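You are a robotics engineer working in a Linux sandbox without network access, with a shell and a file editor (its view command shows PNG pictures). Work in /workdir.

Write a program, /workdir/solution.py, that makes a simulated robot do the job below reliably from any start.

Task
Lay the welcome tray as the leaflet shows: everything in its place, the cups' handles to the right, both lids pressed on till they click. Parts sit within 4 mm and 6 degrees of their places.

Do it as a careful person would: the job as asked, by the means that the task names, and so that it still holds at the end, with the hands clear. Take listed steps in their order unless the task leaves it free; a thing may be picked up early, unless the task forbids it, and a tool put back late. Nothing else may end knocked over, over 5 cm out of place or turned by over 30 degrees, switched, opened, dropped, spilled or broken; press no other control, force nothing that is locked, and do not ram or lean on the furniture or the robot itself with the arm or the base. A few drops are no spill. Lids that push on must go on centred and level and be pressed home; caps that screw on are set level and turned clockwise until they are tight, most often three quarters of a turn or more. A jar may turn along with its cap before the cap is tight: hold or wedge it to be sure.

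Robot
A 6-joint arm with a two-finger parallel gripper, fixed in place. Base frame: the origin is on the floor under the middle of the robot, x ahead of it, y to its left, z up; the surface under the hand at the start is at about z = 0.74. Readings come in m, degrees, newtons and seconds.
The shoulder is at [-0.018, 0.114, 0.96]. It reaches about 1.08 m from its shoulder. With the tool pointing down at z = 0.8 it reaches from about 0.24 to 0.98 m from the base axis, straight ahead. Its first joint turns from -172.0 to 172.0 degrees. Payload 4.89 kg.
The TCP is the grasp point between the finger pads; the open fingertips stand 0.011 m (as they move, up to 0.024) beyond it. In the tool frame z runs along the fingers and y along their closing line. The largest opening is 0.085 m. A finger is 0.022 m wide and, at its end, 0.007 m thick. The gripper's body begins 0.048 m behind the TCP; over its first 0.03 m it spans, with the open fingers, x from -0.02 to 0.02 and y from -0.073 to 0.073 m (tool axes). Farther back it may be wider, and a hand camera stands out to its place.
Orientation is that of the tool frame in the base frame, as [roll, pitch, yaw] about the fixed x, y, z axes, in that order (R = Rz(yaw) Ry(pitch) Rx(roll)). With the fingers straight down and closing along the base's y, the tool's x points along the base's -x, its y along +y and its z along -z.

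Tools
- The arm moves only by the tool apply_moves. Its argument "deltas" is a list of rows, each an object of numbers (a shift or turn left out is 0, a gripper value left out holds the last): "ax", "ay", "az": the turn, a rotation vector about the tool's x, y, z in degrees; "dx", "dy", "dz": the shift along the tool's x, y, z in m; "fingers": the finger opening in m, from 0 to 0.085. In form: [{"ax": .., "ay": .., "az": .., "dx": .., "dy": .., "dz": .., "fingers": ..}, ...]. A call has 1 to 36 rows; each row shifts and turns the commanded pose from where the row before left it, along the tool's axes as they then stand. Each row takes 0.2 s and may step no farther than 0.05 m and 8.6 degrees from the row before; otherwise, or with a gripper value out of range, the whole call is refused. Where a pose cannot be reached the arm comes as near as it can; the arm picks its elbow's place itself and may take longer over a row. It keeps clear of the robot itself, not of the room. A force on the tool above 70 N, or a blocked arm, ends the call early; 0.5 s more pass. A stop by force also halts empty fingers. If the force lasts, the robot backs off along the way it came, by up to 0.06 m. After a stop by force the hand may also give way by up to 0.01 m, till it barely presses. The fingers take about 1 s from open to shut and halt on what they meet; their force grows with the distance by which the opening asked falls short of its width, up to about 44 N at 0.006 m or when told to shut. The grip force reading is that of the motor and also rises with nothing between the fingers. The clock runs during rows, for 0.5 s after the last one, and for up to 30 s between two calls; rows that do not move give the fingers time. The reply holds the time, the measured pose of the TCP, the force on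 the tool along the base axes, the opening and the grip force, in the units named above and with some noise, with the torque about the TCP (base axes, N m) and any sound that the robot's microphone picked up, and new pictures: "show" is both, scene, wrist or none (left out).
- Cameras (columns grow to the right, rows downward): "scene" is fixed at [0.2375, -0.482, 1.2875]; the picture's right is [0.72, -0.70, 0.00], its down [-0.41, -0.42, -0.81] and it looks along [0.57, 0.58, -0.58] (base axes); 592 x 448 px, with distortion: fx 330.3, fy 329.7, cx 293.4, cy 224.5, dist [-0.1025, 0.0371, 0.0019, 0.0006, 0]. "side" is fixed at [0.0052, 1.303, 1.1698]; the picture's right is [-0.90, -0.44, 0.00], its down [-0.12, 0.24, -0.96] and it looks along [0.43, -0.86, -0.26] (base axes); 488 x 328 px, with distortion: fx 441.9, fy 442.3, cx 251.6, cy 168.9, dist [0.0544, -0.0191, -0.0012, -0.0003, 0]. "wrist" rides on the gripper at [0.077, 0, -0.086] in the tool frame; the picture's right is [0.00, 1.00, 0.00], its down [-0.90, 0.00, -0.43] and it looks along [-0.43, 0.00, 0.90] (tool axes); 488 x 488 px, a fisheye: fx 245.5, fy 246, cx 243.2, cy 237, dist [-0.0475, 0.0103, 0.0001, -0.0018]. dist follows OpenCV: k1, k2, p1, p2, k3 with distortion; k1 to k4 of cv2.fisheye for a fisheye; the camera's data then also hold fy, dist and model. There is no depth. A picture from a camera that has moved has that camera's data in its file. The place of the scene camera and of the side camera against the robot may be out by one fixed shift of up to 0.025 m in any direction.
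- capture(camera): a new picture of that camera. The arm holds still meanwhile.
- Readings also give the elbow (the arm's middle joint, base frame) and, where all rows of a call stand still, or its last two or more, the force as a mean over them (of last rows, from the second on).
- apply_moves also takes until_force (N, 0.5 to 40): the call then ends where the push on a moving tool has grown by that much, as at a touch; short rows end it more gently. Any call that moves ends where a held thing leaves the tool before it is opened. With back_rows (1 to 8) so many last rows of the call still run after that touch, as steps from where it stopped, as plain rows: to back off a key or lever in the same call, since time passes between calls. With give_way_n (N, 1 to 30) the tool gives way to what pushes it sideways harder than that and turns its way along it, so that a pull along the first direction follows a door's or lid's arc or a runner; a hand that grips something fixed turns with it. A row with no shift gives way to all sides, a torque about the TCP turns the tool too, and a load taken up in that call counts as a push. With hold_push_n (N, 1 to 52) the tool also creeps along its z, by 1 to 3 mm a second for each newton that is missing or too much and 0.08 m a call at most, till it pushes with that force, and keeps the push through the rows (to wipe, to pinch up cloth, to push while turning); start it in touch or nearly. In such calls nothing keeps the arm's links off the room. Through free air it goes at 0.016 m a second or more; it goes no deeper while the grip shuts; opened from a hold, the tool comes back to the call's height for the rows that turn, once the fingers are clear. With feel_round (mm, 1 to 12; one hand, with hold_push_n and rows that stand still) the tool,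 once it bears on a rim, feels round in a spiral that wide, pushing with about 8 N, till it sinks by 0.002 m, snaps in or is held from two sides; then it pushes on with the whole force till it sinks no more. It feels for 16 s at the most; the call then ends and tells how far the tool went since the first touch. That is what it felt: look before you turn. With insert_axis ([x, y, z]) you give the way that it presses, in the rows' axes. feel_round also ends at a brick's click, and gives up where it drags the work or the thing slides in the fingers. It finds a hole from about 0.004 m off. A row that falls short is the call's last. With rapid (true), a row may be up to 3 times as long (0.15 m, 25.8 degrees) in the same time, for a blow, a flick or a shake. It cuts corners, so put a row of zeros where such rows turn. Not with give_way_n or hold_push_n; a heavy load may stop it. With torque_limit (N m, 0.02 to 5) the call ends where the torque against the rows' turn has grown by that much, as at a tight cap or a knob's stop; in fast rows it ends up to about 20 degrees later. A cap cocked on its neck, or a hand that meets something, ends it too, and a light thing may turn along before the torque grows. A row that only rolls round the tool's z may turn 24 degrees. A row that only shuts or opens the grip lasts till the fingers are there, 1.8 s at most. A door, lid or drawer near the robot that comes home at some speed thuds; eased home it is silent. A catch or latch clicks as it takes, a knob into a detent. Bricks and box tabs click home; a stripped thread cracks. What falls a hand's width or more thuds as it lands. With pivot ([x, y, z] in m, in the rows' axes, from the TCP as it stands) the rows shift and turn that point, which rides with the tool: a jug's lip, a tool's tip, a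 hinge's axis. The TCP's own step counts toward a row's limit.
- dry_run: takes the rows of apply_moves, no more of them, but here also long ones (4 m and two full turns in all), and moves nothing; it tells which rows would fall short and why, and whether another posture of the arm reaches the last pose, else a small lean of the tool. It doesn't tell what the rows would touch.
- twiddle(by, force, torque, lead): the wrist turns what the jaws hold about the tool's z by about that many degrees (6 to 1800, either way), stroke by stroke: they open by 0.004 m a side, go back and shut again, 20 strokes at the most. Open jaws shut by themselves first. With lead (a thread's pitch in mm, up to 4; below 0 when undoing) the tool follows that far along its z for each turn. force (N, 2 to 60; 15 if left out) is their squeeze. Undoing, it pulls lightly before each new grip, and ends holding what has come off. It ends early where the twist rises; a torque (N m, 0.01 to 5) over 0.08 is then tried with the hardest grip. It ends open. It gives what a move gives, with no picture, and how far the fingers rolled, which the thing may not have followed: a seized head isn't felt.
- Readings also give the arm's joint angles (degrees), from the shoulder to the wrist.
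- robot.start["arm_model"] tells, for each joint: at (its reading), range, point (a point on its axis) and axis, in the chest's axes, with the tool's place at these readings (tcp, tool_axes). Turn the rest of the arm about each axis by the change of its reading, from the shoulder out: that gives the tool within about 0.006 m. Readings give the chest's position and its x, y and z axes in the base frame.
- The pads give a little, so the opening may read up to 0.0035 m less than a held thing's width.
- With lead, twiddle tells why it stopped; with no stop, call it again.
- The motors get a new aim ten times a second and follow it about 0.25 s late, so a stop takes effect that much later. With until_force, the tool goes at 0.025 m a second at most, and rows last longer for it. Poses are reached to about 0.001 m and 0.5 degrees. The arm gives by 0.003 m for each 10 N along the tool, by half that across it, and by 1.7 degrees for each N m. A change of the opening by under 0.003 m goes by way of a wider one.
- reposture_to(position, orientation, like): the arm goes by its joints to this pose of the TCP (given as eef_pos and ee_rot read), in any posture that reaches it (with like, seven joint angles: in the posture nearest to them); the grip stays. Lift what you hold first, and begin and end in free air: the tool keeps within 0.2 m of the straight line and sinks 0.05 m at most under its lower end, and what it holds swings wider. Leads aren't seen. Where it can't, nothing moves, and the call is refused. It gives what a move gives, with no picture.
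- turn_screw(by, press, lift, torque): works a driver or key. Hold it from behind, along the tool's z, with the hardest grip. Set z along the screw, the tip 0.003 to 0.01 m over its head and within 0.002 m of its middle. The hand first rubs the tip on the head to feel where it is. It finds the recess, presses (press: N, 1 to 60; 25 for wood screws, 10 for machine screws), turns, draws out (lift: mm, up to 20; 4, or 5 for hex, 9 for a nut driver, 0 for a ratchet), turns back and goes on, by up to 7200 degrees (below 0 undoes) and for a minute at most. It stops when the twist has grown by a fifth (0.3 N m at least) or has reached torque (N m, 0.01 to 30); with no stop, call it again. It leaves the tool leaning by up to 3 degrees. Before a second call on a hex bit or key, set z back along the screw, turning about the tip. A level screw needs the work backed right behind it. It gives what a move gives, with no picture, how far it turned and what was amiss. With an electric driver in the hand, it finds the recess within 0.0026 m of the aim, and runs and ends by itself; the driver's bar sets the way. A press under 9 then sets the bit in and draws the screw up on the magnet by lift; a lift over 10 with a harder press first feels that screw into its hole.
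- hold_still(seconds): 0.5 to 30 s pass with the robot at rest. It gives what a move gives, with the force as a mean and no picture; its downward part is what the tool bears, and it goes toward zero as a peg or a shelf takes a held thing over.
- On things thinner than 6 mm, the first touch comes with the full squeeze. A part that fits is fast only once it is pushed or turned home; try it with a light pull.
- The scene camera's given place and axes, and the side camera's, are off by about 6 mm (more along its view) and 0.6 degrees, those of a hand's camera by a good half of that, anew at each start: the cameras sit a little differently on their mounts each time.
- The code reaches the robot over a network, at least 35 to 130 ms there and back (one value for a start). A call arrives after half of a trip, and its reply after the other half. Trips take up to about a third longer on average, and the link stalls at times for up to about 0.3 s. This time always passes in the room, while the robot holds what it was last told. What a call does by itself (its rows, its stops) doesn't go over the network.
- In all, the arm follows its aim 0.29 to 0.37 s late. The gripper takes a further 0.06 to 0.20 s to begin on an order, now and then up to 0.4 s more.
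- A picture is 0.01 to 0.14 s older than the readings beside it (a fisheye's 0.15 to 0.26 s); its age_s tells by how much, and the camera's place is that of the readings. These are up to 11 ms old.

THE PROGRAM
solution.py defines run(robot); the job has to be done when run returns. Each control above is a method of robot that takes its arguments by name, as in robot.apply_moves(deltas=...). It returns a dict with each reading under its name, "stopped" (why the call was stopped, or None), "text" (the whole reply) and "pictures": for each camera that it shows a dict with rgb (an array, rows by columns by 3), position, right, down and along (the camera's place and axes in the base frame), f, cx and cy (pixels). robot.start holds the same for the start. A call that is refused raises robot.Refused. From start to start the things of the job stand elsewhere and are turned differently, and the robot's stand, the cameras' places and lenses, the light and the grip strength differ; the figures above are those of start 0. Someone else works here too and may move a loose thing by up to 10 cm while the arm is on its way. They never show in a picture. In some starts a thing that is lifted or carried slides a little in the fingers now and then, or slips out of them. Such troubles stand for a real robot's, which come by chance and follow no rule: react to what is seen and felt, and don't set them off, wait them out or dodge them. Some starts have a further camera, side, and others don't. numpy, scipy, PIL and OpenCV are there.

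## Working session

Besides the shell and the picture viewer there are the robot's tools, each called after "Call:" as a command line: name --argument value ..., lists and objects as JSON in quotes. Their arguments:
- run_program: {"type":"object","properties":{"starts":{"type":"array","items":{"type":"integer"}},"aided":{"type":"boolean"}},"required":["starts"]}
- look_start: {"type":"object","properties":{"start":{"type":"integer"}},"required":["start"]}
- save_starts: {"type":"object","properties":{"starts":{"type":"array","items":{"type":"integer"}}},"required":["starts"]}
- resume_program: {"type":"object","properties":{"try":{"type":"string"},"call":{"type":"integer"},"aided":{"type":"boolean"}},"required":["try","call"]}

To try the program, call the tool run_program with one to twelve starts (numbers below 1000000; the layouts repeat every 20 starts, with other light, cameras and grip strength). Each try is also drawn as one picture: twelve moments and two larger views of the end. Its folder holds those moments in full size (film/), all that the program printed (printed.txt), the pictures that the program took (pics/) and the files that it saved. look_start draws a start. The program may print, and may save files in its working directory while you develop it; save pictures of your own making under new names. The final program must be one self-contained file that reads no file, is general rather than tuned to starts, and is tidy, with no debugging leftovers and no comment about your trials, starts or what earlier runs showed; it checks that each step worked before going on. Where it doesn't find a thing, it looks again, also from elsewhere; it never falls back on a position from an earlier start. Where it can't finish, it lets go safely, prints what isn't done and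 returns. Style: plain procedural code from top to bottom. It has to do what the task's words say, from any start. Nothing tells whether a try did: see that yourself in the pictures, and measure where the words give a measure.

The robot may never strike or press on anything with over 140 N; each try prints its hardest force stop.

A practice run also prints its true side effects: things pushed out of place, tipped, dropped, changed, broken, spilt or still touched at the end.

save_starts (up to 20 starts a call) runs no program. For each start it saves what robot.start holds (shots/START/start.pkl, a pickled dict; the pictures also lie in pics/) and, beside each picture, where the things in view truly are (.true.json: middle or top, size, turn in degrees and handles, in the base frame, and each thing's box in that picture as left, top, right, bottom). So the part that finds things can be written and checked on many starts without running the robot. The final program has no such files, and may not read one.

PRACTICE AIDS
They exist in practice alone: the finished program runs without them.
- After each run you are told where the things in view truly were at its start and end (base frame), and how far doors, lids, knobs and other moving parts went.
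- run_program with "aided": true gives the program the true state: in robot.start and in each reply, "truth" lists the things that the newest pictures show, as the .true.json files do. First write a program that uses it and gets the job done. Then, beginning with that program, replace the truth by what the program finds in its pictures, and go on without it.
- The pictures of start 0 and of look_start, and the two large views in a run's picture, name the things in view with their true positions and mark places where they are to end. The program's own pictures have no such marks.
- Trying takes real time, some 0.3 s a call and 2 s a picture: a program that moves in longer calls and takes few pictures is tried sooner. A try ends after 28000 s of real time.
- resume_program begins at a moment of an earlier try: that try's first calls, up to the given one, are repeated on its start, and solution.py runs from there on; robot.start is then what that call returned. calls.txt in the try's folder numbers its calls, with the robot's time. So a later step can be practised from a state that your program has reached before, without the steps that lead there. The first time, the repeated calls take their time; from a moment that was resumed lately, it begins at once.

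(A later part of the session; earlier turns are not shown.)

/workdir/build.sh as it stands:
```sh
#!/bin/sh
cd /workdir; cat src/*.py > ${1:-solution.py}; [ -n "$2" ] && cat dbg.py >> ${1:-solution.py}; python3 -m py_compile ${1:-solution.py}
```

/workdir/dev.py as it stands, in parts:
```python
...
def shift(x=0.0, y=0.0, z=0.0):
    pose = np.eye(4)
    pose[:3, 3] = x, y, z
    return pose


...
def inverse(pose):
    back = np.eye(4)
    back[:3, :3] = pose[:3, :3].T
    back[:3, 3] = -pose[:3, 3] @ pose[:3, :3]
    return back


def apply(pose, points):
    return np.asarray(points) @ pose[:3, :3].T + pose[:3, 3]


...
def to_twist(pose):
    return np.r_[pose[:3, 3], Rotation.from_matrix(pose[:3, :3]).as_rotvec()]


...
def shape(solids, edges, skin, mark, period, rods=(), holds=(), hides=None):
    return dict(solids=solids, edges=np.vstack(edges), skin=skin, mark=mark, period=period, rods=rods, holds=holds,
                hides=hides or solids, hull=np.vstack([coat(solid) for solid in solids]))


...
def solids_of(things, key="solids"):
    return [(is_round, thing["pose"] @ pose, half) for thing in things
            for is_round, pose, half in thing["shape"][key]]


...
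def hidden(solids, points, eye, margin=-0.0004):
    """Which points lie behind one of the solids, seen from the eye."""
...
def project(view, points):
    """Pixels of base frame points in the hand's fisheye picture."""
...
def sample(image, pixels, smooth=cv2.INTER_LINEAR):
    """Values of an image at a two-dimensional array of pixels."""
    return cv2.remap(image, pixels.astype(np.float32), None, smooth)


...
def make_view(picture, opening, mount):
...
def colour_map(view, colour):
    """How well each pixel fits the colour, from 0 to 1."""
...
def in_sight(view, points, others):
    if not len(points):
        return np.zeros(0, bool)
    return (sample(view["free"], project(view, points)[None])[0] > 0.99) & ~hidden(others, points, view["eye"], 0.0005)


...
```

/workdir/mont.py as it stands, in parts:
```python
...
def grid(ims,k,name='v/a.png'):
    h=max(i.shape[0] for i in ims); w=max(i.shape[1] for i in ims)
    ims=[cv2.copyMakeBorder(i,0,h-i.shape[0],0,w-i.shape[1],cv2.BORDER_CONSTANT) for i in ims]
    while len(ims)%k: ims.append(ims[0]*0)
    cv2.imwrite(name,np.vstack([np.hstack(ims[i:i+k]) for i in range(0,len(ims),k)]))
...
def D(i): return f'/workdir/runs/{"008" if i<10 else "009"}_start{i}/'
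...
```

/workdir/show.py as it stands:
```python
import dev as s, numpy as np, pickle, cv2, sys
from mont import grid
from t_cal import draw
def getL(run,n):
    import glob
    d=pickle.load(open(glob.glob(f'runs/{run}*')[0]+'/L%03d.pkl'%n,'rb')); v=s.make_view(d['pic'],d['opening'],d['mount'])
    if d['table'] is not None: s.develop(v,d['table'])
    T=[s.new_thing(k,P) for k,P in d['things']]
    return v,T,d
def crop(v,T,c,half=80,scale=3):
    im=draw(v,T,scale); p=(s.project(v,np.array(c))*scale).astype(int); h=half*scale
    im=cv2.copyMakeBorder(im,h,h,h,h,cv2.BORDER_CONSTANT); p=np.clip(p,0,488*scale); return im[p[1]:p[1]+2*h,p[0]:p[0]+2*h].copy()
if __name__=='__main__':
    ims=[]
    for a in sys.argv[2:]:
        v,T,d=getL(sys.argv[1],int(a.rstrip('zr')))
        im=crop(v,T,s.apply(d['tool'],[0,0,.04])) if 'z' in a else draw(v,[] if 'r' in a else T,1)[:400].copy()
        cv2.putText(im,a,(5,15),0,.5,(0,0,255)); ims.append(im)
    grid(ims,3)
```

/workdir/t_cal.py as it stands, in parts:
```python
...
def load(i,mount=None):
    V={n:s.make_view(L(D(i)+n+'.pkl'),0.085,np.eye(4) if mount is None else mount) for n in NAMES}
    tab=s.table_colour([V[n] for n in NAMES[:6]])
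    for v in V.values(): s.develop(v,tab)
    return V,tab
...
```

```bash
cd /workdir && ls runs && ls runs/012_start0 | head -30 && cat runs/012_start0/printed.txt | cut -c1-220 | head -120; cat t_cal.py
```

```text
003_start0
004_start0
005_start0
006_start0
007_start0
008_start0
008_start1
008_start2
008_start3
008_start4
008_start5
008_start6
008_start7
008_start8
008_start9
009_start10
009_start11
009_start12
009_start13
009_start14
009_start15
009_start16
009_start17
009_start18
009_start19
010_start0
011_start0
012_start0
L001.pkl
L002.pkl
L003.pkl
L004.pkl
L005.pkl
L006.pkl
L007.pkl
L008.pkl
L009.pkl
L010.pkl
L011.pkl
L012.pkl
L013.pkl
L014.pkl
L015.pkl
L016.pkl
L017.pkl
L018.pkl
L019.pkl
L020.pkl
L021.pkl
L022.pkl
L023.pkl
L024.pkl
L025.pkl
L026.pkl
L027.pkl
L028.pkl
L029.pkl
L030.pkl
stock #28 tr82 le72 re84 gr85 ye83 cu73 cu79 co82 su85 mi86 mi82 mi75 mi81 ra76 li78 li76 di71 sp76 di0 di0 sp0 sp0 [-2.5, 1.0, 2.2] [-0.2, 0.1, 0.2]
STEP rack #28 t60
  plan cost 1.8 lean 8 rolls -15 -92 at [-16.6, 0.0, 41.1] open 0.074 0.1s
  L12 locate rack 0.64 [0.3, 0.1, -0.0] [-0.0, 0.0, -0.1]
    #36 t105 {} {'fingers': 0.05} [0.8582, 0.4458, 0.7802] F [-0.3, -0.8, 2.3] op 0.0583 42.7 |  []
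  L13 locate rack 0.64 [0.4, 1.9, -0.0] [-0.0, -0.0, -0.2]
  L13 in hand 0.64 [0.1, -0.1, -0.2] [-0.3, -0.1, 0.0]
  L14 in hand 0.66 [1.1, 0.0, -0.2] [0.0, 0.1, -0.0]
    #45 t119 {'until_force': 5}  [0.6776, 0.1738, 0.7883] F [1.1, -0.1, 0.4] op 0.0583 43.0 | stopped in row 5: the force on the tool changed by as much as was asked; the commanded pose now lies on the row's line, as far
  release: foot [-87.9, 90.4, 7.6] F [1.1, -0.1, 0.4]
  L15 locate rack 0.67 [-0.0, -0.8, 0.0] [0.0, -0.0, 0.4]
STEP divider #48 t123
  plan cost 0.0 lean 0 rolls 34 5 at [0.0, 0.0, 61.9] open 0.020 0.1s
  L16 locate divider 0.45 [-0.0, 0.0, 0.0] [0.0, 0.0, 0.0]
divider it was not found
STEP divider #61 t152
  plan cost 0.0 lean 0 rolls 34 5 at [0.0, 0.0, 61.9] open 0.020 0.1s
  L20 locate divider 0.69 [0.4, 5.1, -0.0] [-0.0, 0.0, 0.4]
    #68 t164 {} {'fingers': 0.0} [0.5125, 0.462, 0.8056] F [-0.3, -0.2, -0.4] op 0.0042 39.7 |  []
  L21 locate divider 0.00 [0.0, 0.0, 0.0] [0.0, 0.0, 0.0]
  L21 in hand 0.43 [-0.2, 1.7, 0.0] [1.0, 0.3, -0.2]
  L22 in hand 0.61 [0.9, -8.4, 0.6] [-5.7, -0.7, -0.5]
    #77 t180 {'until_force': 5}  [0.6729, 0.2166, 0.8153] F [-0.1, -0.8, 2.0] op 0.0042 39.4 | stopped in row 10: the force on the tool changed by as much as was asked; the commanded pose now lies on the row's line, as f
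  release: foot [-113.1, 91.3, 13.8] F [-0.1, -0.8, 2.0]
  L23 locate divider 0.35 [0.0, 0.0, 0.0] [0.0, 0.0, 0.0]
STEP divider #80 t184
  plan cost 0.0 lean 0 rolls 37 -0 at [0.0, 0.0, 61.9] open 0.020 0.0s
  L24 locate divider 0.57 [0.2, 7.4, 0.0] [-0.0, 0.0, 0.2]
    #88 t197 {} {'fingers': 0.0} [0.5103, 0.5105, 0.8064] F [0.1, -2.4, 0.6] op 0.0037 39.4 |  []
  L25 locate divider 0.00 [0.0, 0.0, 0.0] [0.0, 0.0, 0.0]
  L25 in hand 0.00 [-0.0, 3.2, 0.1] [1.2, 0.1, -0.5]
  L26 in hand 0.58 [0.8, -11.6, 1.1] [-7.8, -0.4, -0.4]
    #97 t214 {'until_force': 5}  [0.6762, 0.1679, 0.8194] F [-1.0, -0.5, -0.3] op 0.0037 39.8 | stopped in row 10: the force on the tool changed by as much as was asked; the commanded pose now lies on the row's line, as 
    #98 t231 {'hold_push_n': 8, 'feel_round': 3}  [0.6742, 0.1652, 0.8163] F [-1.6, 2.2, 8.0] op 0.0037 39.5 |  []
  release: foot [-61.6, 90.7, 14.2] F [-1.6, 2.2, 8.0]
  L27 locate divider 0.48 [0.0, 0.0, 0.0] [0.0, 0.0, 0.0]
STEP red pack #101 t237
  plan cost 0.2 lean 0 rolls 13 -83 at [0.0, 0.0, 64.3] open 0.058 0.2s
  L28 locate red pack 0.93 [0.2, 0.2, -0.0] [-0.0, -0.0, 0.0]
    #108 t249 {} {'fingers': 0.038000000000000006} [0.5134, 0.3947, 0.8049] F [0.1, 0.8, 0.1] op 0.0412 17.8 |  []
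  L29 locate red pack 0.89 [0.3, 1.4, -0.0] [-0.0, -0.0, -0.2]
  L29 in hand 0.90 [1.1, -0.6, -1.6] [-0.3, 0.1, -0.1]
  L30 in hand 0.72 [0.3, -1.2, 3.9] [-0.3, -3.8, 0.2]
    #116 t263 {'until_force': 5}  [0.6748, 0.2448, 0.8181] F [0.2, -0.2, 1.4] op 0.0412 17.9 | stopped in row 16: the force on the tool changed by as much as was asked; the commanded pose now lies on the row's line, as f
  release: foot [-138.7, 91.6, 15.5] F [0.2, -0.2, 1.4]
  L31 locate red pack 0.77 [0.7, 0.5, -0.0] [-0.0, 0.0, 0.1]
STEP green pack #119 t267
  plan cost 0.3 lean 0 rolls 33 -87 at [0.0, 0.0, 64.3] open 0.058 0.2s
  L32 locate green pack 0.91 [0.3, -0.5, -0.0] [-0.0, 0.0, 0.4]
    #126 t280 {} {'fingers': 0.038000000000000006} [0.6297, 0.3995, 0.8041] F [0.3, 0.2, 0.0] op 0.0409 16.8 |  []
  L33 locate green pack 0.86 [0.9, -0.4, -0.0] [0.0, 0.0, -0.9]
  L33 in hand 0.87 [-0.3, -0.7, -1.8] [0.6, 0.2, 0.2]
  L34 in hand 0.73 [0.0, -1.8, -0.1] [0.2, 0.2, -0.1]
    #135 t298 {'until_force': 5}  [0.6776, 0.1884, 0.8168] F [0.3, -0.4, 0.2] op 0.0409 17.0 | stopped in row 16: the force on the tool changed by as much as was asked; the commanded pose now lies on the row's line, as f
  release: foot [-88.3, 90.9, 10.8] F [0.3, -0.4, 0.2]
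  L35 locate green pack 0.82 [-0.1, 1.3, -0.0] [-0.0, -0.0, 0.7]
STEP yellow pack #138 t302
  plan cost 0.3 lean 0 rolls 42 88 at [0.0, 0.0, 64.3] open 0.058 0.2s
  L36 locate yellow pack 0.93 [-0.1, 0.2, -0.0] [-0.0, -0.0, 0.1]
    #146 t316 {} {'fingers': 0.038000000000000006} [0.4605, 0.6066, 0.8047] F [0.6, 0.7, 1.5] op 0.0412 17.4 |  []
  L37 locate yellow pack 0.91 [-0.0, 0.7, -0.0] [-0.0, -0.0, -0.6]
  L37 in hand 0.92 [1.2, -0.6, -1.4] [-0.4, -0.2, -0.1]
  L38 in hand 0.93 [-0.3, -1.7, 0.1] [-0.2, 0.8, 0.5]
    #155 t335 {'until_force': 5}  [0.6798, 0.1426, 0.8173] F [-0.1, 0.1, 0.8] op 0.0412 17.7 | stopped in row 16: the force on the tool changed by as much as was asked; the commanded pose now lies on the row's line, as f
  release: foot [-37.4, 92.0, 11.3] F [-0.1, 0.1, 0.8]
  L39 locate yellow pack 0.74 [-0.6, 0.7, -0.0] [0.0, -0.0, -0.4]
STEP coffee canister #158 t340
  plan cost 0.0 lean 0 rolls 2 5 at [0.0, 0.0, 49.1] open 0.064 0.7s
  L40 locate coffee canister 0.76 [-0.2, -0.0, 0.0] [-0.0, 0.0, -0.0]
    #166 t356 {} {'fingers': 0.04} [0.6856, -0.3957, 0.7888] F [0.1, -0.8, 0.1] op 0.0476 42.9 |  []
  L41 locate coffee canister 0.78 [0.4, 0.0, 0.0] [0.0, 0.0, 0.0]
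  L41 in hand 0.79 [-0.2, 0.3, 0.2] [0.4, 0.2, -0.0]
  L42 in hand 0.54 [0.7, -0.2, 0.4] [-0.8, -0.5, 0.1]
    #175 t372 {'until_force': 5}  [0.682, 0.0535, 0.7971] F [-0.9, 0.0, 0.4] op 0.0476 42.6 | stopped in row 4: the force on the tool changed by as much as was asked; the commanded pose now lies on the row's line, as far
  release: foot [50.1, 90.3, 8.9] F [-0.9, 0.0, 0.4]
  L43 locate coffee canister 0.77 [0.2, 0.6, 0.0] [-0.0, -0.0, 0.0]
STEP sugar canister #178 t377
  plan cost 0.0 lean 0 rolls 20 -3 at [0.0, 0.0, 49.1] open 0.064 1.3s
  L44 locate sugar canister 0.86 [0.3, -0.0, 0.0] [-0.0, -0.0, -0.0]
    #185 t391 {} {'fingers': 0.04} [0.603, -0.2742, 0.7895] F [0.8, 0.0, -0.6] op 0.0478 42.8 |  []
  L45 locate sugar canister 0.78 [-0.0, -0.1, 0.0] [-0.0, -0.0, 0.0]
  L45 in hand 0.77 [-0.1, 0.1, 0.3] [-0.2, -0.1, -0.0]
  L46 in hand 0.73 [1.1, 0.3, -0.0] [0.1, -0.2, 0.1]
    #194 t406 {'until_force': 5}  [0.6863, -0.0312, 0.7977] F [0.8, -0.6, 0.8] op 0.0478 42.5 | stopped in row 4: the force on the tool changed by as much as was asked; the commanded pose now lies on the row's line, as f
  release: foot [134.9, 90.7, 8.5] F [0.8, -0.6, 0.8]
  L47 locate sugar canister 0.80 [0.3, 0.1, 0.0] [-0.0, -0.0, 0.0]
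STEP lid #197 t410
  plan cost 0.9 lean 0 rolls -6 5 at [0.0, 0.0, 40.1] open 0.032 2.0s
  L48 locate lid 0.83 [0.2, -0.5, 0.0] [0.0, 0.0, -0.0]
    #205 t426 {} {'fingers': 0.008} [0.5398, -0.1817, 0.7801] F [0.4, -1.0, 0.3] op 0.0158 30.7 |  []
  L49 locate lid 0.69 [0.0, 0.1, 0.0] [0.0, 0.0, 0.0]
  L49 in hand 0.65 [-1.0, 0.5, 1.4] [0.8, 1.5, 0.0]
  L50 in hand 0.74 [-0.3, 0.3, 0.3] [0.1, -0.1, -0.0]
    #214 t439 {'until_force': 5}  [0.6813, 0.0539, 0.8411] F [-0.3, 0.6, -1.1] op 0.0158 30.8 | stopped in row 4: the force on the tool changed by as much as was asked; the commanded pose now lies on the row's line, as f
    #215 t457 {'hold_push_n': 30, 'feel_round': 3}  [0.6795, 0.0543, 0.8397] F [1.6, -2.7, 6.5] op 0.0158 30.5 |  []
  release: foot [49.2, 88.2, 61.2] F [1.6, -2.7, 6.5]
  L51 locate lid 0.84 [0.0, 0.4, 0.0] [0.0, -0.0, -0.0]
STEP lid #218 t461
  plan cost 0.9 lean 0 rolls 3 -3 at [0.0, 0.0, 40.1] open 0.032 0.8s
  L52 locate lid 0.83 [-0.7, -0.2, 0.0] [0.0, 0.0, -0.0]
    #226 t476 {} {'fingers': 0.008} [0.3854, -0.113, 0.7802] F [0.1, 0.4, -0.1] op 0.0161 31.4 |  []
  L53 locate lid 0.66 [0.1, 0.2, 0.0] [0.0, 0.0, 0.0]
  L53 in hand 0.65 [-0.6, 0.5, 1.1] [0.8, 0.8, 0.0]
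  L54 in hand 0.68 [-0.1, 0.8, 0.8] [0.9, 0.4, -0.1]
    #235 t490 {'until_force': 5}  [0.6858, -0.0314, 0.8414] F [-0.4, 0.0, -1.3] op 0.0161 31.8 | stopped in row 4: the force on the tool changed by as much as was asked; the commanded pose now lies on the row's line, as 
    #236 t507 {'hold_push_n': 30, 'feel_round': 3}  [0.6868, -0.0323, 0.8404] F [-3.2, 2.2, 6.7] op 0.0156 31.9 |  []
  release: foot [135.6, 91.0, 62.1] F [-3.2, 2.2, 6.7]
  L55 locate lid 0.80 [0.6, -0.5, 0.0] [0.0, 0.0, -0.0]
STEP milk #239 t511
  plan cost 0.5 lean 0 rolls 5 -7 at [0.0, 0.0, 35.9] open 0.053 0.8s
  L56 locate milk 0.46 [0.0, 0.0, 0.0] [0.0, 0.0, 0.0]
milk it has been moved
STEP milk #247 t526
  plan cost 0.5 lean 0 rolls 5 -7 at [0.0, 0.0, 35.9] open 0.053 1.0s
  L58 locate milk 0.46 [0.0, 0.0, 0.0] [0.0, 0.0, 0.0]
milk it has been moved
STEP milk #255 t538
  plan cost 0.5 lean 0 rolls 5 -7 at [0.0, 0.0, 35.9] open 0.053 1.2s
  L60 locate milk 0.45 [0.0, 0.0, 0.0] [0.0, 0.0, 0.0]
milk it has been moved
import dev as s, numpy as np, pickle, cv2, time
from mont import D,truth,L,grid,gam
NAMES=['s0','s1','s2','s3','s4','s5','c0','c1','c2','n0','n1','n2']
def load(i,mount=None):
    V={n:s.make_view(L(D(i)+n+'.pkl'),0.085,np.eye(4) if mount is None else mount) for n in NAMES}
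    tab=s.table_colour([V[n] for n in NAMES[:6]])
    for v in V.values(): s.develop(v,tab)
    return V,tab
KIND={'walnut tray':'tray','tea rack':'rack','divider':'divider','red tea pack':'red pack','green tea pack':'green pack','yellow tea pack':'yellow pack','brown coffee canister':'coffee canister','white sugar canister':'sugar canister','teal cup':'cup','wood-handled spoon':'spoon','milk portion':'milk'}
def true_things(i):
    out=[]
    for t in truth(i):
        P=s.shift(*t['centre'][:2],t['foot_top_z'][0])@s.turn(s.Z,t['yaw'])
        if t['name']=='teal cup': P=P@s.shift(-0.014)
        out.append(s.new_thing(KIND[t['name']],P))
    return out
def draw(v,things,scale=2,crop=None):
    im=np.clip(255*(v['rgb'][:,:,::-1]/255)**0.7,0,255).astype(np.uint8); im=cv2.resize(im,None,fx=scale,fy=scale,interpolation=cv2.INTER_CUBIC)
    c,_=cv2.findContours(cv2.resize(v['free'],None,fx=scale,fy=scale).round().astype(np.uint8),cv2.RETR_LIST,cv2.CHAIN_APPROX_NONE); cv2.drawContours(im,c,-1,(0,255,255),1)
    for t in things:
        e,px,_,_=s.edges_in_view(t,v,s.blockers(t,things,v))
        for p in px: cv2.circle(im,tuple(np.round((p+.5)*scale-.5).astype(int)),1 if scale>2 else 0,(255,0,255),-1)
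    return im
if __name__=='__main__':
    M={}
    for i in range(20):
        V,tab=load(i); T=true_things(i); tray=T[0]; p0=tray['pose'].copy(); t0=time.time()
        m=s.fit_mount(tray,[V[n] for n in ('s5','c0','c1','c2')],T,np.eye(4)); M[i]=m
        r=[s.edge_misses(tray,V[n],[],1.5) for n in ('s5','c0','c1','c2')]
        print(i,tab,(s.to_twist(m)[:3]*1000).round(1),np.degrees(s.to_twist(m)[3:]).round(2),'tray',((tray['pose']-p0)[:2,3]*1000).round(1),[float(np.median(np.abs(x[2][x[3]>.3])).round(2)) for x in r],round(time.time()-t0,1))
    pickle.dump(M,open('mounts.pkl','wb'))
    V,tab=load(0,M[0]); T=true_things(0)
    grid([draw(V['n0'],T),draw(V['n2'],T)],2)
```

View /workdir/start0/pics/000_scene.png

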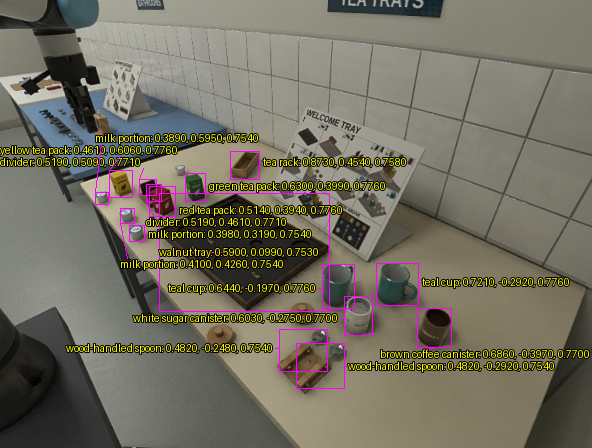

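```bash
cd /workdir && export OMP_NUM_THREADS=1 OPENBLAS_NUM_THREADS=1 && ./build.sh dev.py && cat > t11.py <<'E'
from show import *
for n in range(1,60,3):
    v,T,d=getL('012',n)
    t=v['given']@s.inverse(s.CAMERA)
    dd=s.to_twist(s.inverse(d['tool'])@t)
    print(n,((t-d['tool'])[:3,3]*1000).round(2),np.degrees(dd[3:]).round(3), d['pic']['right'], d['pic'].get('age_s'))
print({k:v for k,v in d['pic'].items() if k!='rgb'})
E
python3 t11.py
```

```text
1 [-0.86  0.64  0.03] [0.072 0.003 0.1  ] [-0.     1.     0.004] 0.18
4 [-1.3   0.67  0.34] [-0.09   0.048  0.05 ] [1.0e+00 9.0e-04 5.1e-03] 0.201
7 [-1.13  0.9   0.06] [0.035 0.056 0.007] [0.0019 1.     0.0029] 0.207
10 [-0.63  0.7   0.31] [ 0.052 -0.035  0.015] [-6.e-04  1.e+00  6.e-03] 0.2
13 [-0.83  0.55  0.32] [0.047 0.081 0.008] [-0.5728  0.8197 -0.006 ] 0.195
16 [-0.72  0.95  0.17] [0.028 0.048 0.08 ] [ 6.6e-03  1.0e+00 -5.0e-04] 0.194
19 [-0.85  0.59  0.39] [0.071 0.037 0.095] [-0.0018  1.     -0.0065] 0.193
22 [-0.84  0.77  0.48] [ 0.056 -0.014  0.02 ] [-0.0556  0.9984  0.006 ] 0.188
25 [-0.67  0.8   0.15] [0.027 0.013 0.072] [-5.000e-04  9.999e-01 -1.090e-02] 0.19
28 [-0.94  0.81  0.36] [0.005 0.028 0.076] [-2.575e-01  9.663e-01 -1.000e-04] 0.188
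31 [-0.91  0.69 -0.23] [0.052 0.055 0.093] [-0.9986 -0.0515  0.0147] 0.18
34 [-0.98  1.24  0.06] [0.023 0.041 0.065] [-0.9984 -0.0565  0.0031] 0.179
37 [-1.23  0.43  0.29] [-0.009  0.056  0.078] [-0.0649  0.9979 -0.0034] 0.182
40 [-1.03  0.54  0.42] [-0.062  0.038  0.098] [0.7033 0.7108 0.0011] 0.204
43 [-0.84  0.81  0.1 ] [ 0.049 -0.047  0.053] [ 0.2138  0.9768 -0.0078] 0.205
46 [-0.85  0.55  0.33] [-0.006  0.003  0.016] [ 0.2082  0.9781 -0.0034] 0.175
49 [-0.96  0.61  0.26] [-0.015 -0.02   0.013] [5.002e-01 8.659e-01 3.000e-04] 0.181
52 [-0.95  0.52  0.15] [-0.042 -0.034  0.022] [ 0.7061  0.7081 -0.008 ] 0.195
55 [-1.2   0.75  0.32] [ 0.019 -0.011  0.014] [ 1.945e-01  9.809e-01 -3.000e-04] 0.179
58 [-1.01  0.74  0.6 ] [0.1   0.051 0.063] [-0.5005  0.8657 -0.0052] 0.189
{'position': array([0.6041, 0.5516, 0.9516]), 'right': array([-0.5005,  0.8657, -0.0052]), 'down': array([0.7809, 0.4542, 0.4289]), 'along': array([ 0.3737,  0.2106, -0.9033]), 'f': 245.5, 'cx': 243.2, 'cy': 237.0, 'fy': 246.0, 'dist': array([-0.0475,  0.0103,  0.0001, -0.0018]), 'model': 'fisheye', 'age_s': 0.189}
```

```bash
cd /workdir && export OMP_NUM_THREADS=1 && python3 show.py 012 16z 20z 21z 22z 23z 30z
```

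```text
(no output)
```

View /workdir/v/a.png

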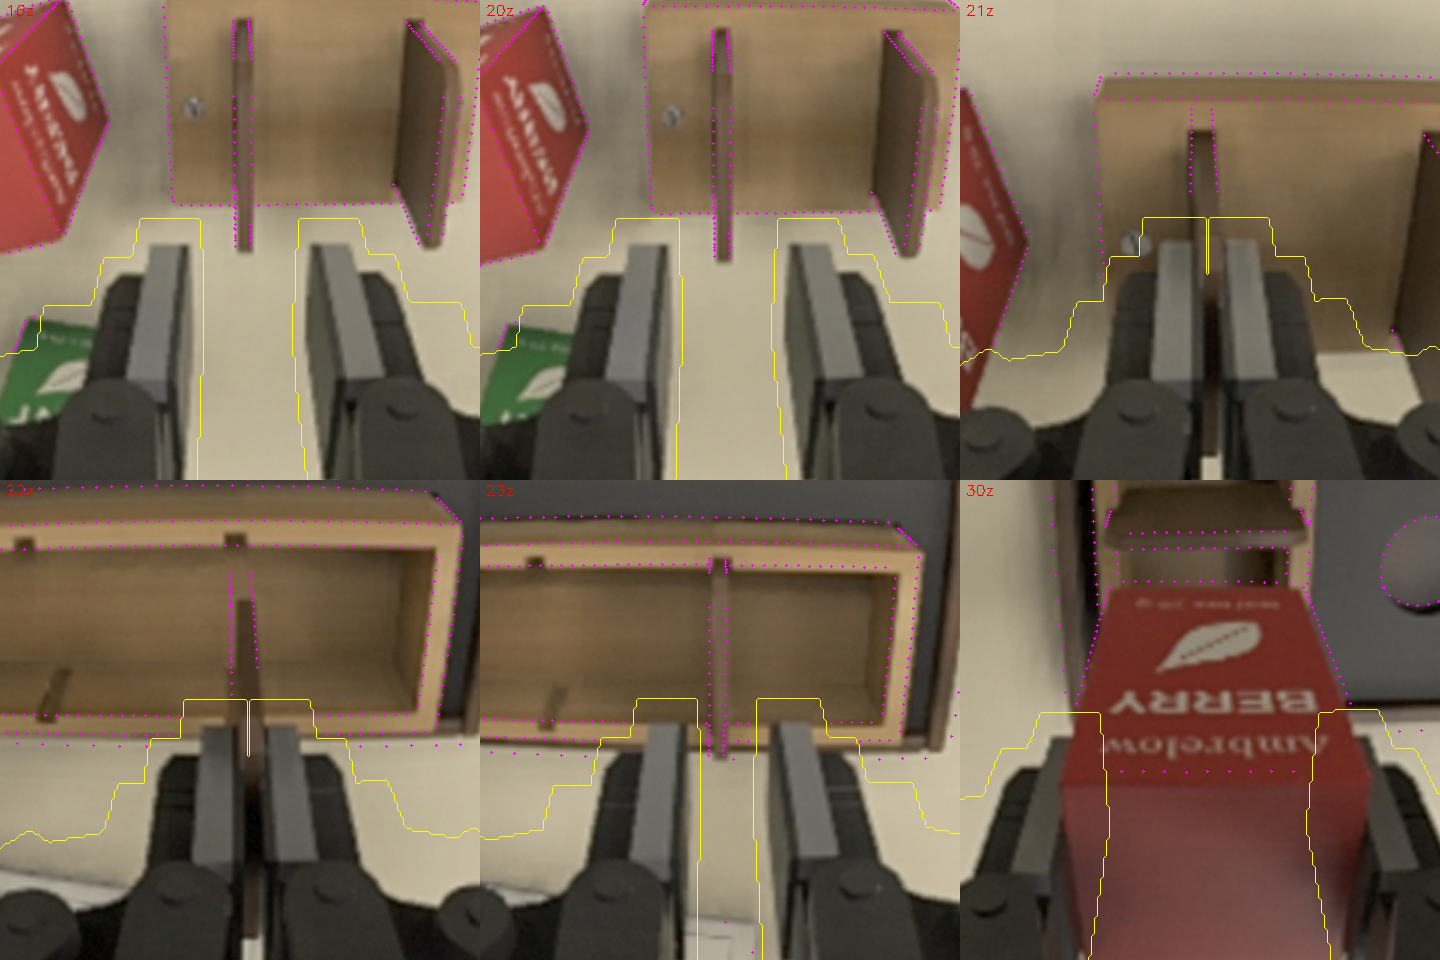

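```bash
cd /workdir && for d in runs/008_start* runs/012_start0; do echo $d $(ls -l --time-style=+%T $d | awk 'NR>1{print $6}' | sort | sed -n '1p;$p'); done; ls runs/012_start0 | tail -8; tail -5 runs/012_start0/calls.txt | cut -c1-200; nproc; free -m
```

```text
runs/008_start0 00:00:00 19:11:31
runs/008_start1 00:00:00 19:11:35
runs/008_start2 00:00:00 19:11:53
runs/008_start3 00:00:00 19:11:03
runs/008_start4 00:00:00 19:11:33
runs/008_start5 00:00:00 19:11:10
runs/008_start6 00:00:00 19:11:54
runs/008_start7 00:00:00 19:11:36
runs/008_start8 00:00:00 19:11:09
runs/008_start9 00:00:00 19:11:11
runs/012_start0 00:00:00 20:25:45
L060.pkl
L061.pkl
calls.txt
film
film.png
pics
printed.txt
solution.py
260 545.3 s apply_moves
261 546.3 s apply_moves
262 547.5 s apply_moves
263 549.3 s apply_moves
264 550.3 s apply_moves
2
               total        used        free      shared  buff/cache   available
Mem:            3987         339        3546          13         320        3647
Swap:              0           0           0
```

```bash
cd /workdir && export OMP_NUM_THREADS=1 OPENBLAS_NUM_THREADS=1 && cat > t12.py <<'E'
from t_cal import *
# fingertip corners vs model, per start
ims=[]
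for i in (0,3,9,15,18,7):
    m=pickle.load(open(f'v/m{i}.pkl','rb'))
    v=s.make_view(L(D(i)+'s1.pkl'),0.085,m)
    tool=v['given']@s.inverse(s.CAMERA)
    im=np.clip(255*(v['rgb'][:,:,::-1]/255)**0.6,0,255).astype(np.uint8); k=6
    im=cv2.resize(im,None,fx=k,fy=k,interpolation=cv2.INTER_CUBIC)
    for sd in (-1,1):
        for y in (.0425,.0495):
            for x in (-.011,.011):
                for z in (.0112,.0112-.0375):
                    p=(s.project(v,s.apply(tool,[x,sd*y,z]))+.5)*k-.5
                    cv2.circle(im,tuple(p.round().astype(int)),3,(0,0,255),-1)
    ims.append(np.hstack([im[250*k:370*k,105*k:175*k],im[250*k:370*k,311*k:381*k]])); print(i,(s.to_twist(m)[:3]*1000).round(1),np.degrees(s.to_twist(m)[3:]).round(2))
grid([cv2.resize(a,None,fx=.6,fy=.6,interpolation=cv2.INTER_AREA) for a in ims],3)
E
python3 t12.py
```

```text
0 [-2.4  1.3  2.3] [-0.15  0.05  0.19]
3 [ 1.  -1.   2.8] [-0.44 -0.29  0.05]
9 [ 0.9  2.1 -1.8] [-0.38  0.22  0.11]
15 [  1.4  -2.1 -10.3] [ 0.39  0.2  -0.02]
18 [ 0.  -0.7  8. ] [-0.26  0.02  0.11]
7 [-1.5 -0.2 -2.6] [0.46 0.49 0.19]
```

View /workdir/v/a.png

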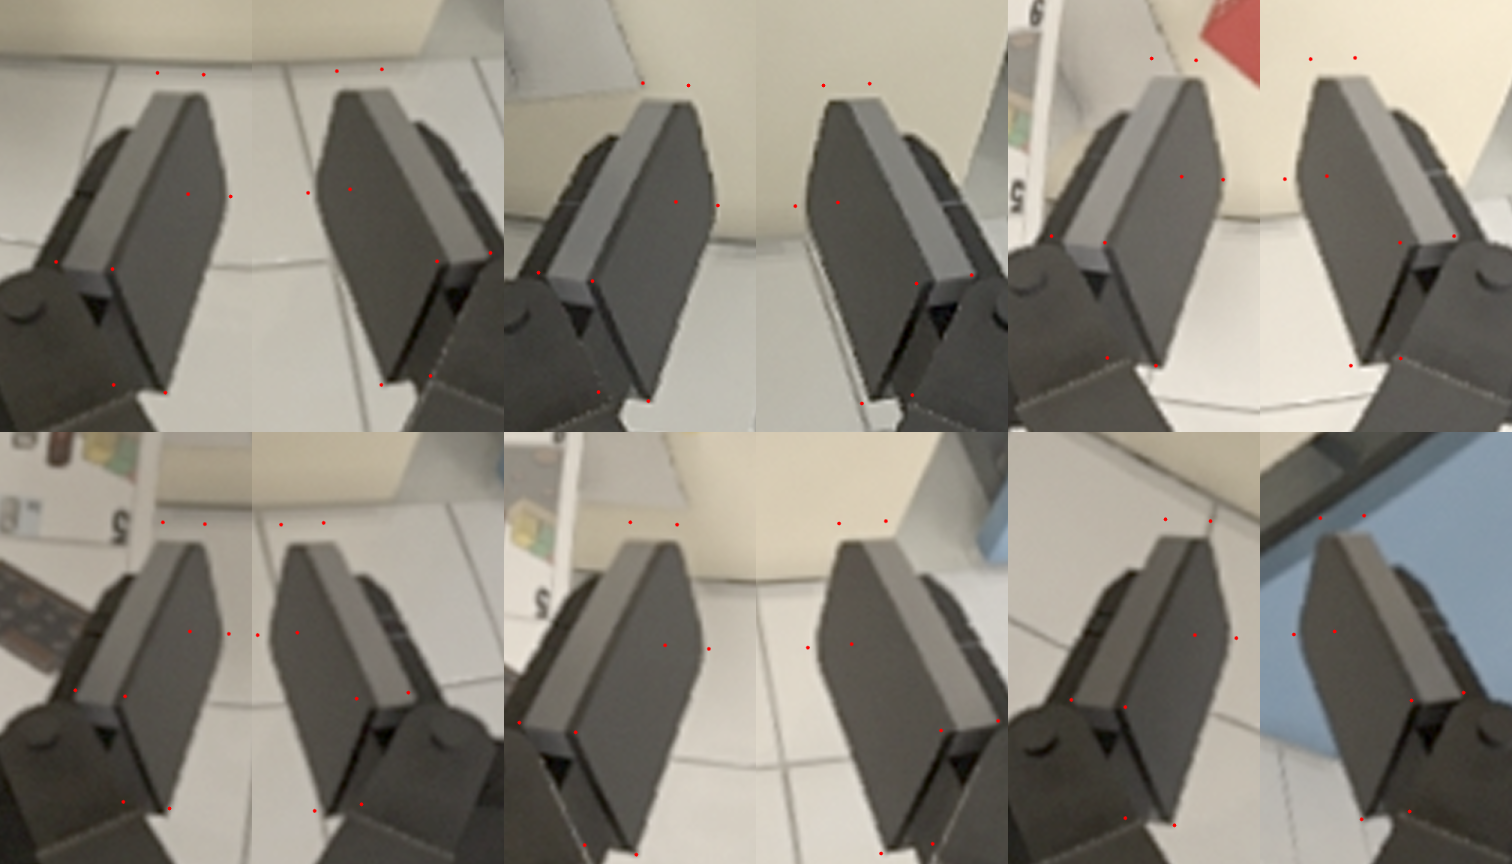

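```bash
cd /workdir && export OMP_NUM_THREADS=1 OPENBLAS_NUM_THREADS=1 && cat > t13.py <<'E'
from show import *
from t_cal import L,D
ims=[]
for n,kind in ((56,'milk'),(42,'coffee canister'),(49,'lid')):
    v,T,d=getL('012',n)
    t=min([t for t in T if t['kind']==kind],key=lambda t:np.linalg.norm((t['pose']-d['tool'])[:2,3]))
    ims.append(crop(v,[],t['pose'][:3,3],50,4))
    for c,p in t['shape']['skin'].items():
        p=s.apply(t['pose'],p); p=p[s.in_sight(v,p,[])&~s.hidden(s.solids_of([t],'hides'),p,v['eye'])]
        px=s.project(v,p)[None]; tint=s.sample(v['tint'],px)[0]
        print(n,c,len(p),s.sample(s.colour_map(v,c),px).mean().round(2),np.percentile(tint,[10,50,90],axis=0).round(2).T.tolist())
    print(d['table'])
grid(ims,3)
for i in range(20):
    st=L(D(i)+'st.pkl')
    from scipy.spatial.transform import Rotation as R
    tool=s.shift(*st['eef_pos']); tool[:3,:3]=R.from_euler('xyz',st['ee_rot'],degrees=True).as_matrix()
    v=s.make_view(st['pictures']['wrist'],.085,np.eye(4)); dd=s.to_twist(s.inverse(tool@s.CAMERA)@v['given'])
    print(i,(dd[:3]*1000).round(1),np.degrees(dd[3:]).round(2),v['focal'],v['rgb'].shape[:2],st['eef_pos'],end=' | ')
E
python3 t13.py
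```

```text
56 blue 36 0.07 [[-0.7, -0.64, -0.58], [0.7, 0.73, 0.76], [-0.46, -0.44, -0.42]]
56 white 32 0.86 [[-0.08, -0.06, -0.02], [0.08, 0.15, 0.2], [-0.03, 0.39, 0.4]]
[164.40234 151.65625 120.68164]
42 coffee 27 0.34 [[0.16, 0.33, 0.39], [-0.3, -0.21, -0.05], [-2.72, -1.54, -1.35]]
[164.40234 151.65625 120.68164]
49 wood 13 0.75 [[0.13, 0.17, 0.23], [-0.37, -0.23, -0.18], [-1.1, -0.77, -0.57]]
[164.40234 151.65625 120.68164]Traceback (most recent call last):
  File "/workdir/t13.py", line 17, in <module>
    tool=s.shift(*st['eef_pos']); tool[:3,:3]=R.from_euler('xyz',st['ee_rot'],degrees=True).as_matrix()
                  ~~^^^^^^^^^^^
KeyError: 'eef_pos'
```

View /workdir/v/a.png

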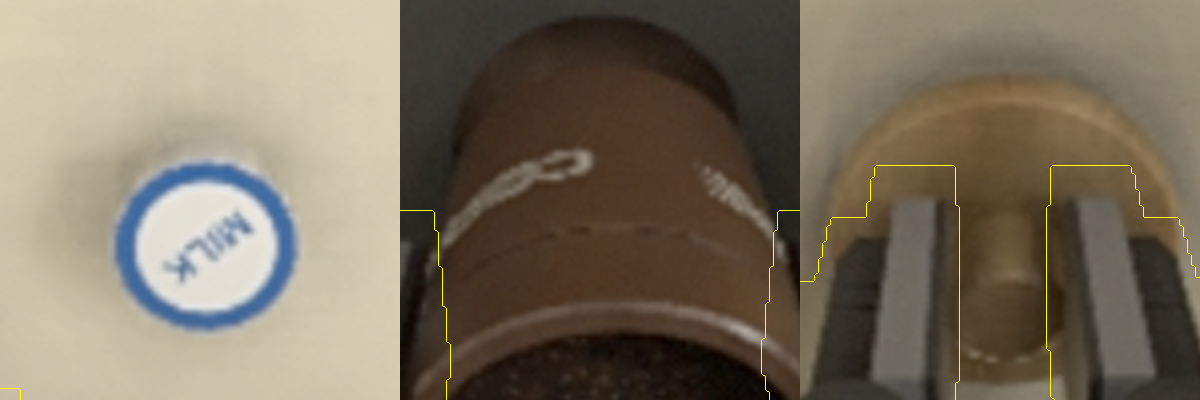

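```bash
cd /workdir && export OMP_NUM_THREADS=1 OPENBLAS_NUM_THREADS=1
cat > t13.py <<'E'
from t_cal import *
from scipy.spatial.transform import Rotation as R
for i in range(20):
    st=pickle.load(open(f'shots/{i}/start.pkl','rb'))
    tool=s.shift(*st['eef_pos']); tool[:3,:3]=R.from_euler('xyz',st['ee_rot'],degrees=True).as_matrix()
    v=s.make_view(st['pictures']['wrist'],.085,np.eye(4)); dd=s.to_twist(s.inverse(tool@s.CAMERA)@v['given'])
    print(i,(dd[:3]*1000).round(1),np.degrees(dd[3:]).round(2),v['focal'],v['rgb'].shape[:2],st['eef_pos'])
print(st['text'])
E
python3 t13.py; cat runs/012_start0/calls.txt | sed -n 210,218p; grep -c . runs/012_start0/calls.txt
```

```text
0 [ 0.9 -0.5 -0.7] [ 0.   -0.04  0.03] [245.5 246. ] (488, 488) [0.3788, 0.38, 1.0551]
1 [0.9 0.8 2.4] [ 0.09  0.09 -0.09] [245.5 246. ] (488, 488) [0.6066, -0.1132, 1.081]
2 [-1.4  0.1 -0.5] [ 0.03 -0.04  0.17] [245.5 246. ] (488, 488) [0.3626, -0.2524, 1.0849]
3 [ 0.5 -1.4 -0.9] [0.08 0.01 0.07] [245.5 246. ] (488, 488) [0.5265, -0.0342, 1.0195]
4 [-0.6  1.2  0.3] [0.12 0.02 0.01] [245.5 246. ] (488, 488) [0.436, 0.429, 1.0546]
5 [-0.4  1.4  0.2] [ 0.04 -0.01 -0.01] [245.5 246. ] (488, 488) [0.5409, 0.287, 0.9805]
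6 [-0.9  0.   1.3] [ 0.04 -0.01  0.06] [245.5 246. ] (488, 488) [0.5622, -0.0437, 1.0693]
7 [ 0.  -1.  -0.7] [-0.05 -0.12 -0.01] [245.5 246. ] (488, 488) [0.2661, 0.4674, 1.0679]
8 [-1.6  0.7 -0.2] [ 0.04 -0.01 -0.  ] [245.5 246. ] (488, 488) [0.4081, -0.2256, 1.0053]
9 [ 0.3 -1.4 -0.9] [0.01 0.11 0.05] [245.5 246. ] (488, 488) [0.5239, -0.2756, 1.0]
10 [-1.1 -0.  -0.4] [ 0.03 -0.01 -0.05] [245.5 246. ] (488, 488) [0.5552, 0.1957, 1.041]
11 [-0.2 -1.   0.5] [ 0.12 -0.03 -0.03] [245.5 246. ] (488, 488) [0.5074, -0.1552, 1.0817]
12 [0.1 1.3 0.5] [ 0.01  0.   -0.04] [245.5 246. ] (488, 488) [0.6228, 0.0313, 0.9964]
13 [ 1.4 -0.5 -0.4] [ 0.11 -0.08 -0.12] [245.5 246. ] (488, 488) [0.5647, -0.3054, 1.086]
14 [1.1 0.9 0.4] [ 0.08 -0.03  0.11] [245.5 246. ] (488, 488) [0.5489, 0.1118, 1.0102]
15 [ 1.6 -0.2  1.3] [ 0.04  0.05 -0.05] [245.5 246. ] (488, 488) [0.6247, 0.1437, 1.0593]
16 [ 0.7 -0.7 -0.7] [ 0.05 -0.05  0.01] [245.5 246. ] (488, 488) [0.4949, -0.1212, 1.0823]
17 [-0.5  1.3  0.3] [ 0.02  0.   -0.03] [245.5 246. ] (488, 488) [0.3951, 0.2796, 1.0816]
18 [-1.8  0.4 -0.1] [ 0.11 -0.11  0.05] [245.5 246. ] (488, 488) [0.5375, 0.1588, 0.9869]
19 [ 1.1 -0.1 -0.4] [ 0.06 -0.1   0.05] [245.5 246. ] (488, 488) [0.5443, -0.0332, 1.02]
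clock: 0.0
eef_pos: [0.5443, -0.0332, 1.02]
ee_rot: [180.0, 0.0, 180.0]
wrist_force: [-0.2, 0.0, 0.6]
wrist_torque: [-0.02, -0.02, -0.01]
opening: 0.0851
grasp_force: 0.1
joint angles: [-19.9, -0.7, 0.0, 109.0, 108.3, 90.0, -19.9]
elbow: [0.0586, 0.0066, 1.3832]
chest position: [-0.0, -0.0001, 0.9599]
chest axes: [[1.0, 0.0, 0.0], [0.0, 1.0, 0.0], [0.0, 0.0, 1.0]]
210 433.3 s apply_moves
211 434.5 s apply_moves
212 435.8 s apply_moves
213 436.7 s apply_moves
214 437.7 s apply_moves
215 439.3 s apply_moves
216 456.6 s apply_moves
217 458.6 s apply_moves
218 460.0 s apply_moves
264
```

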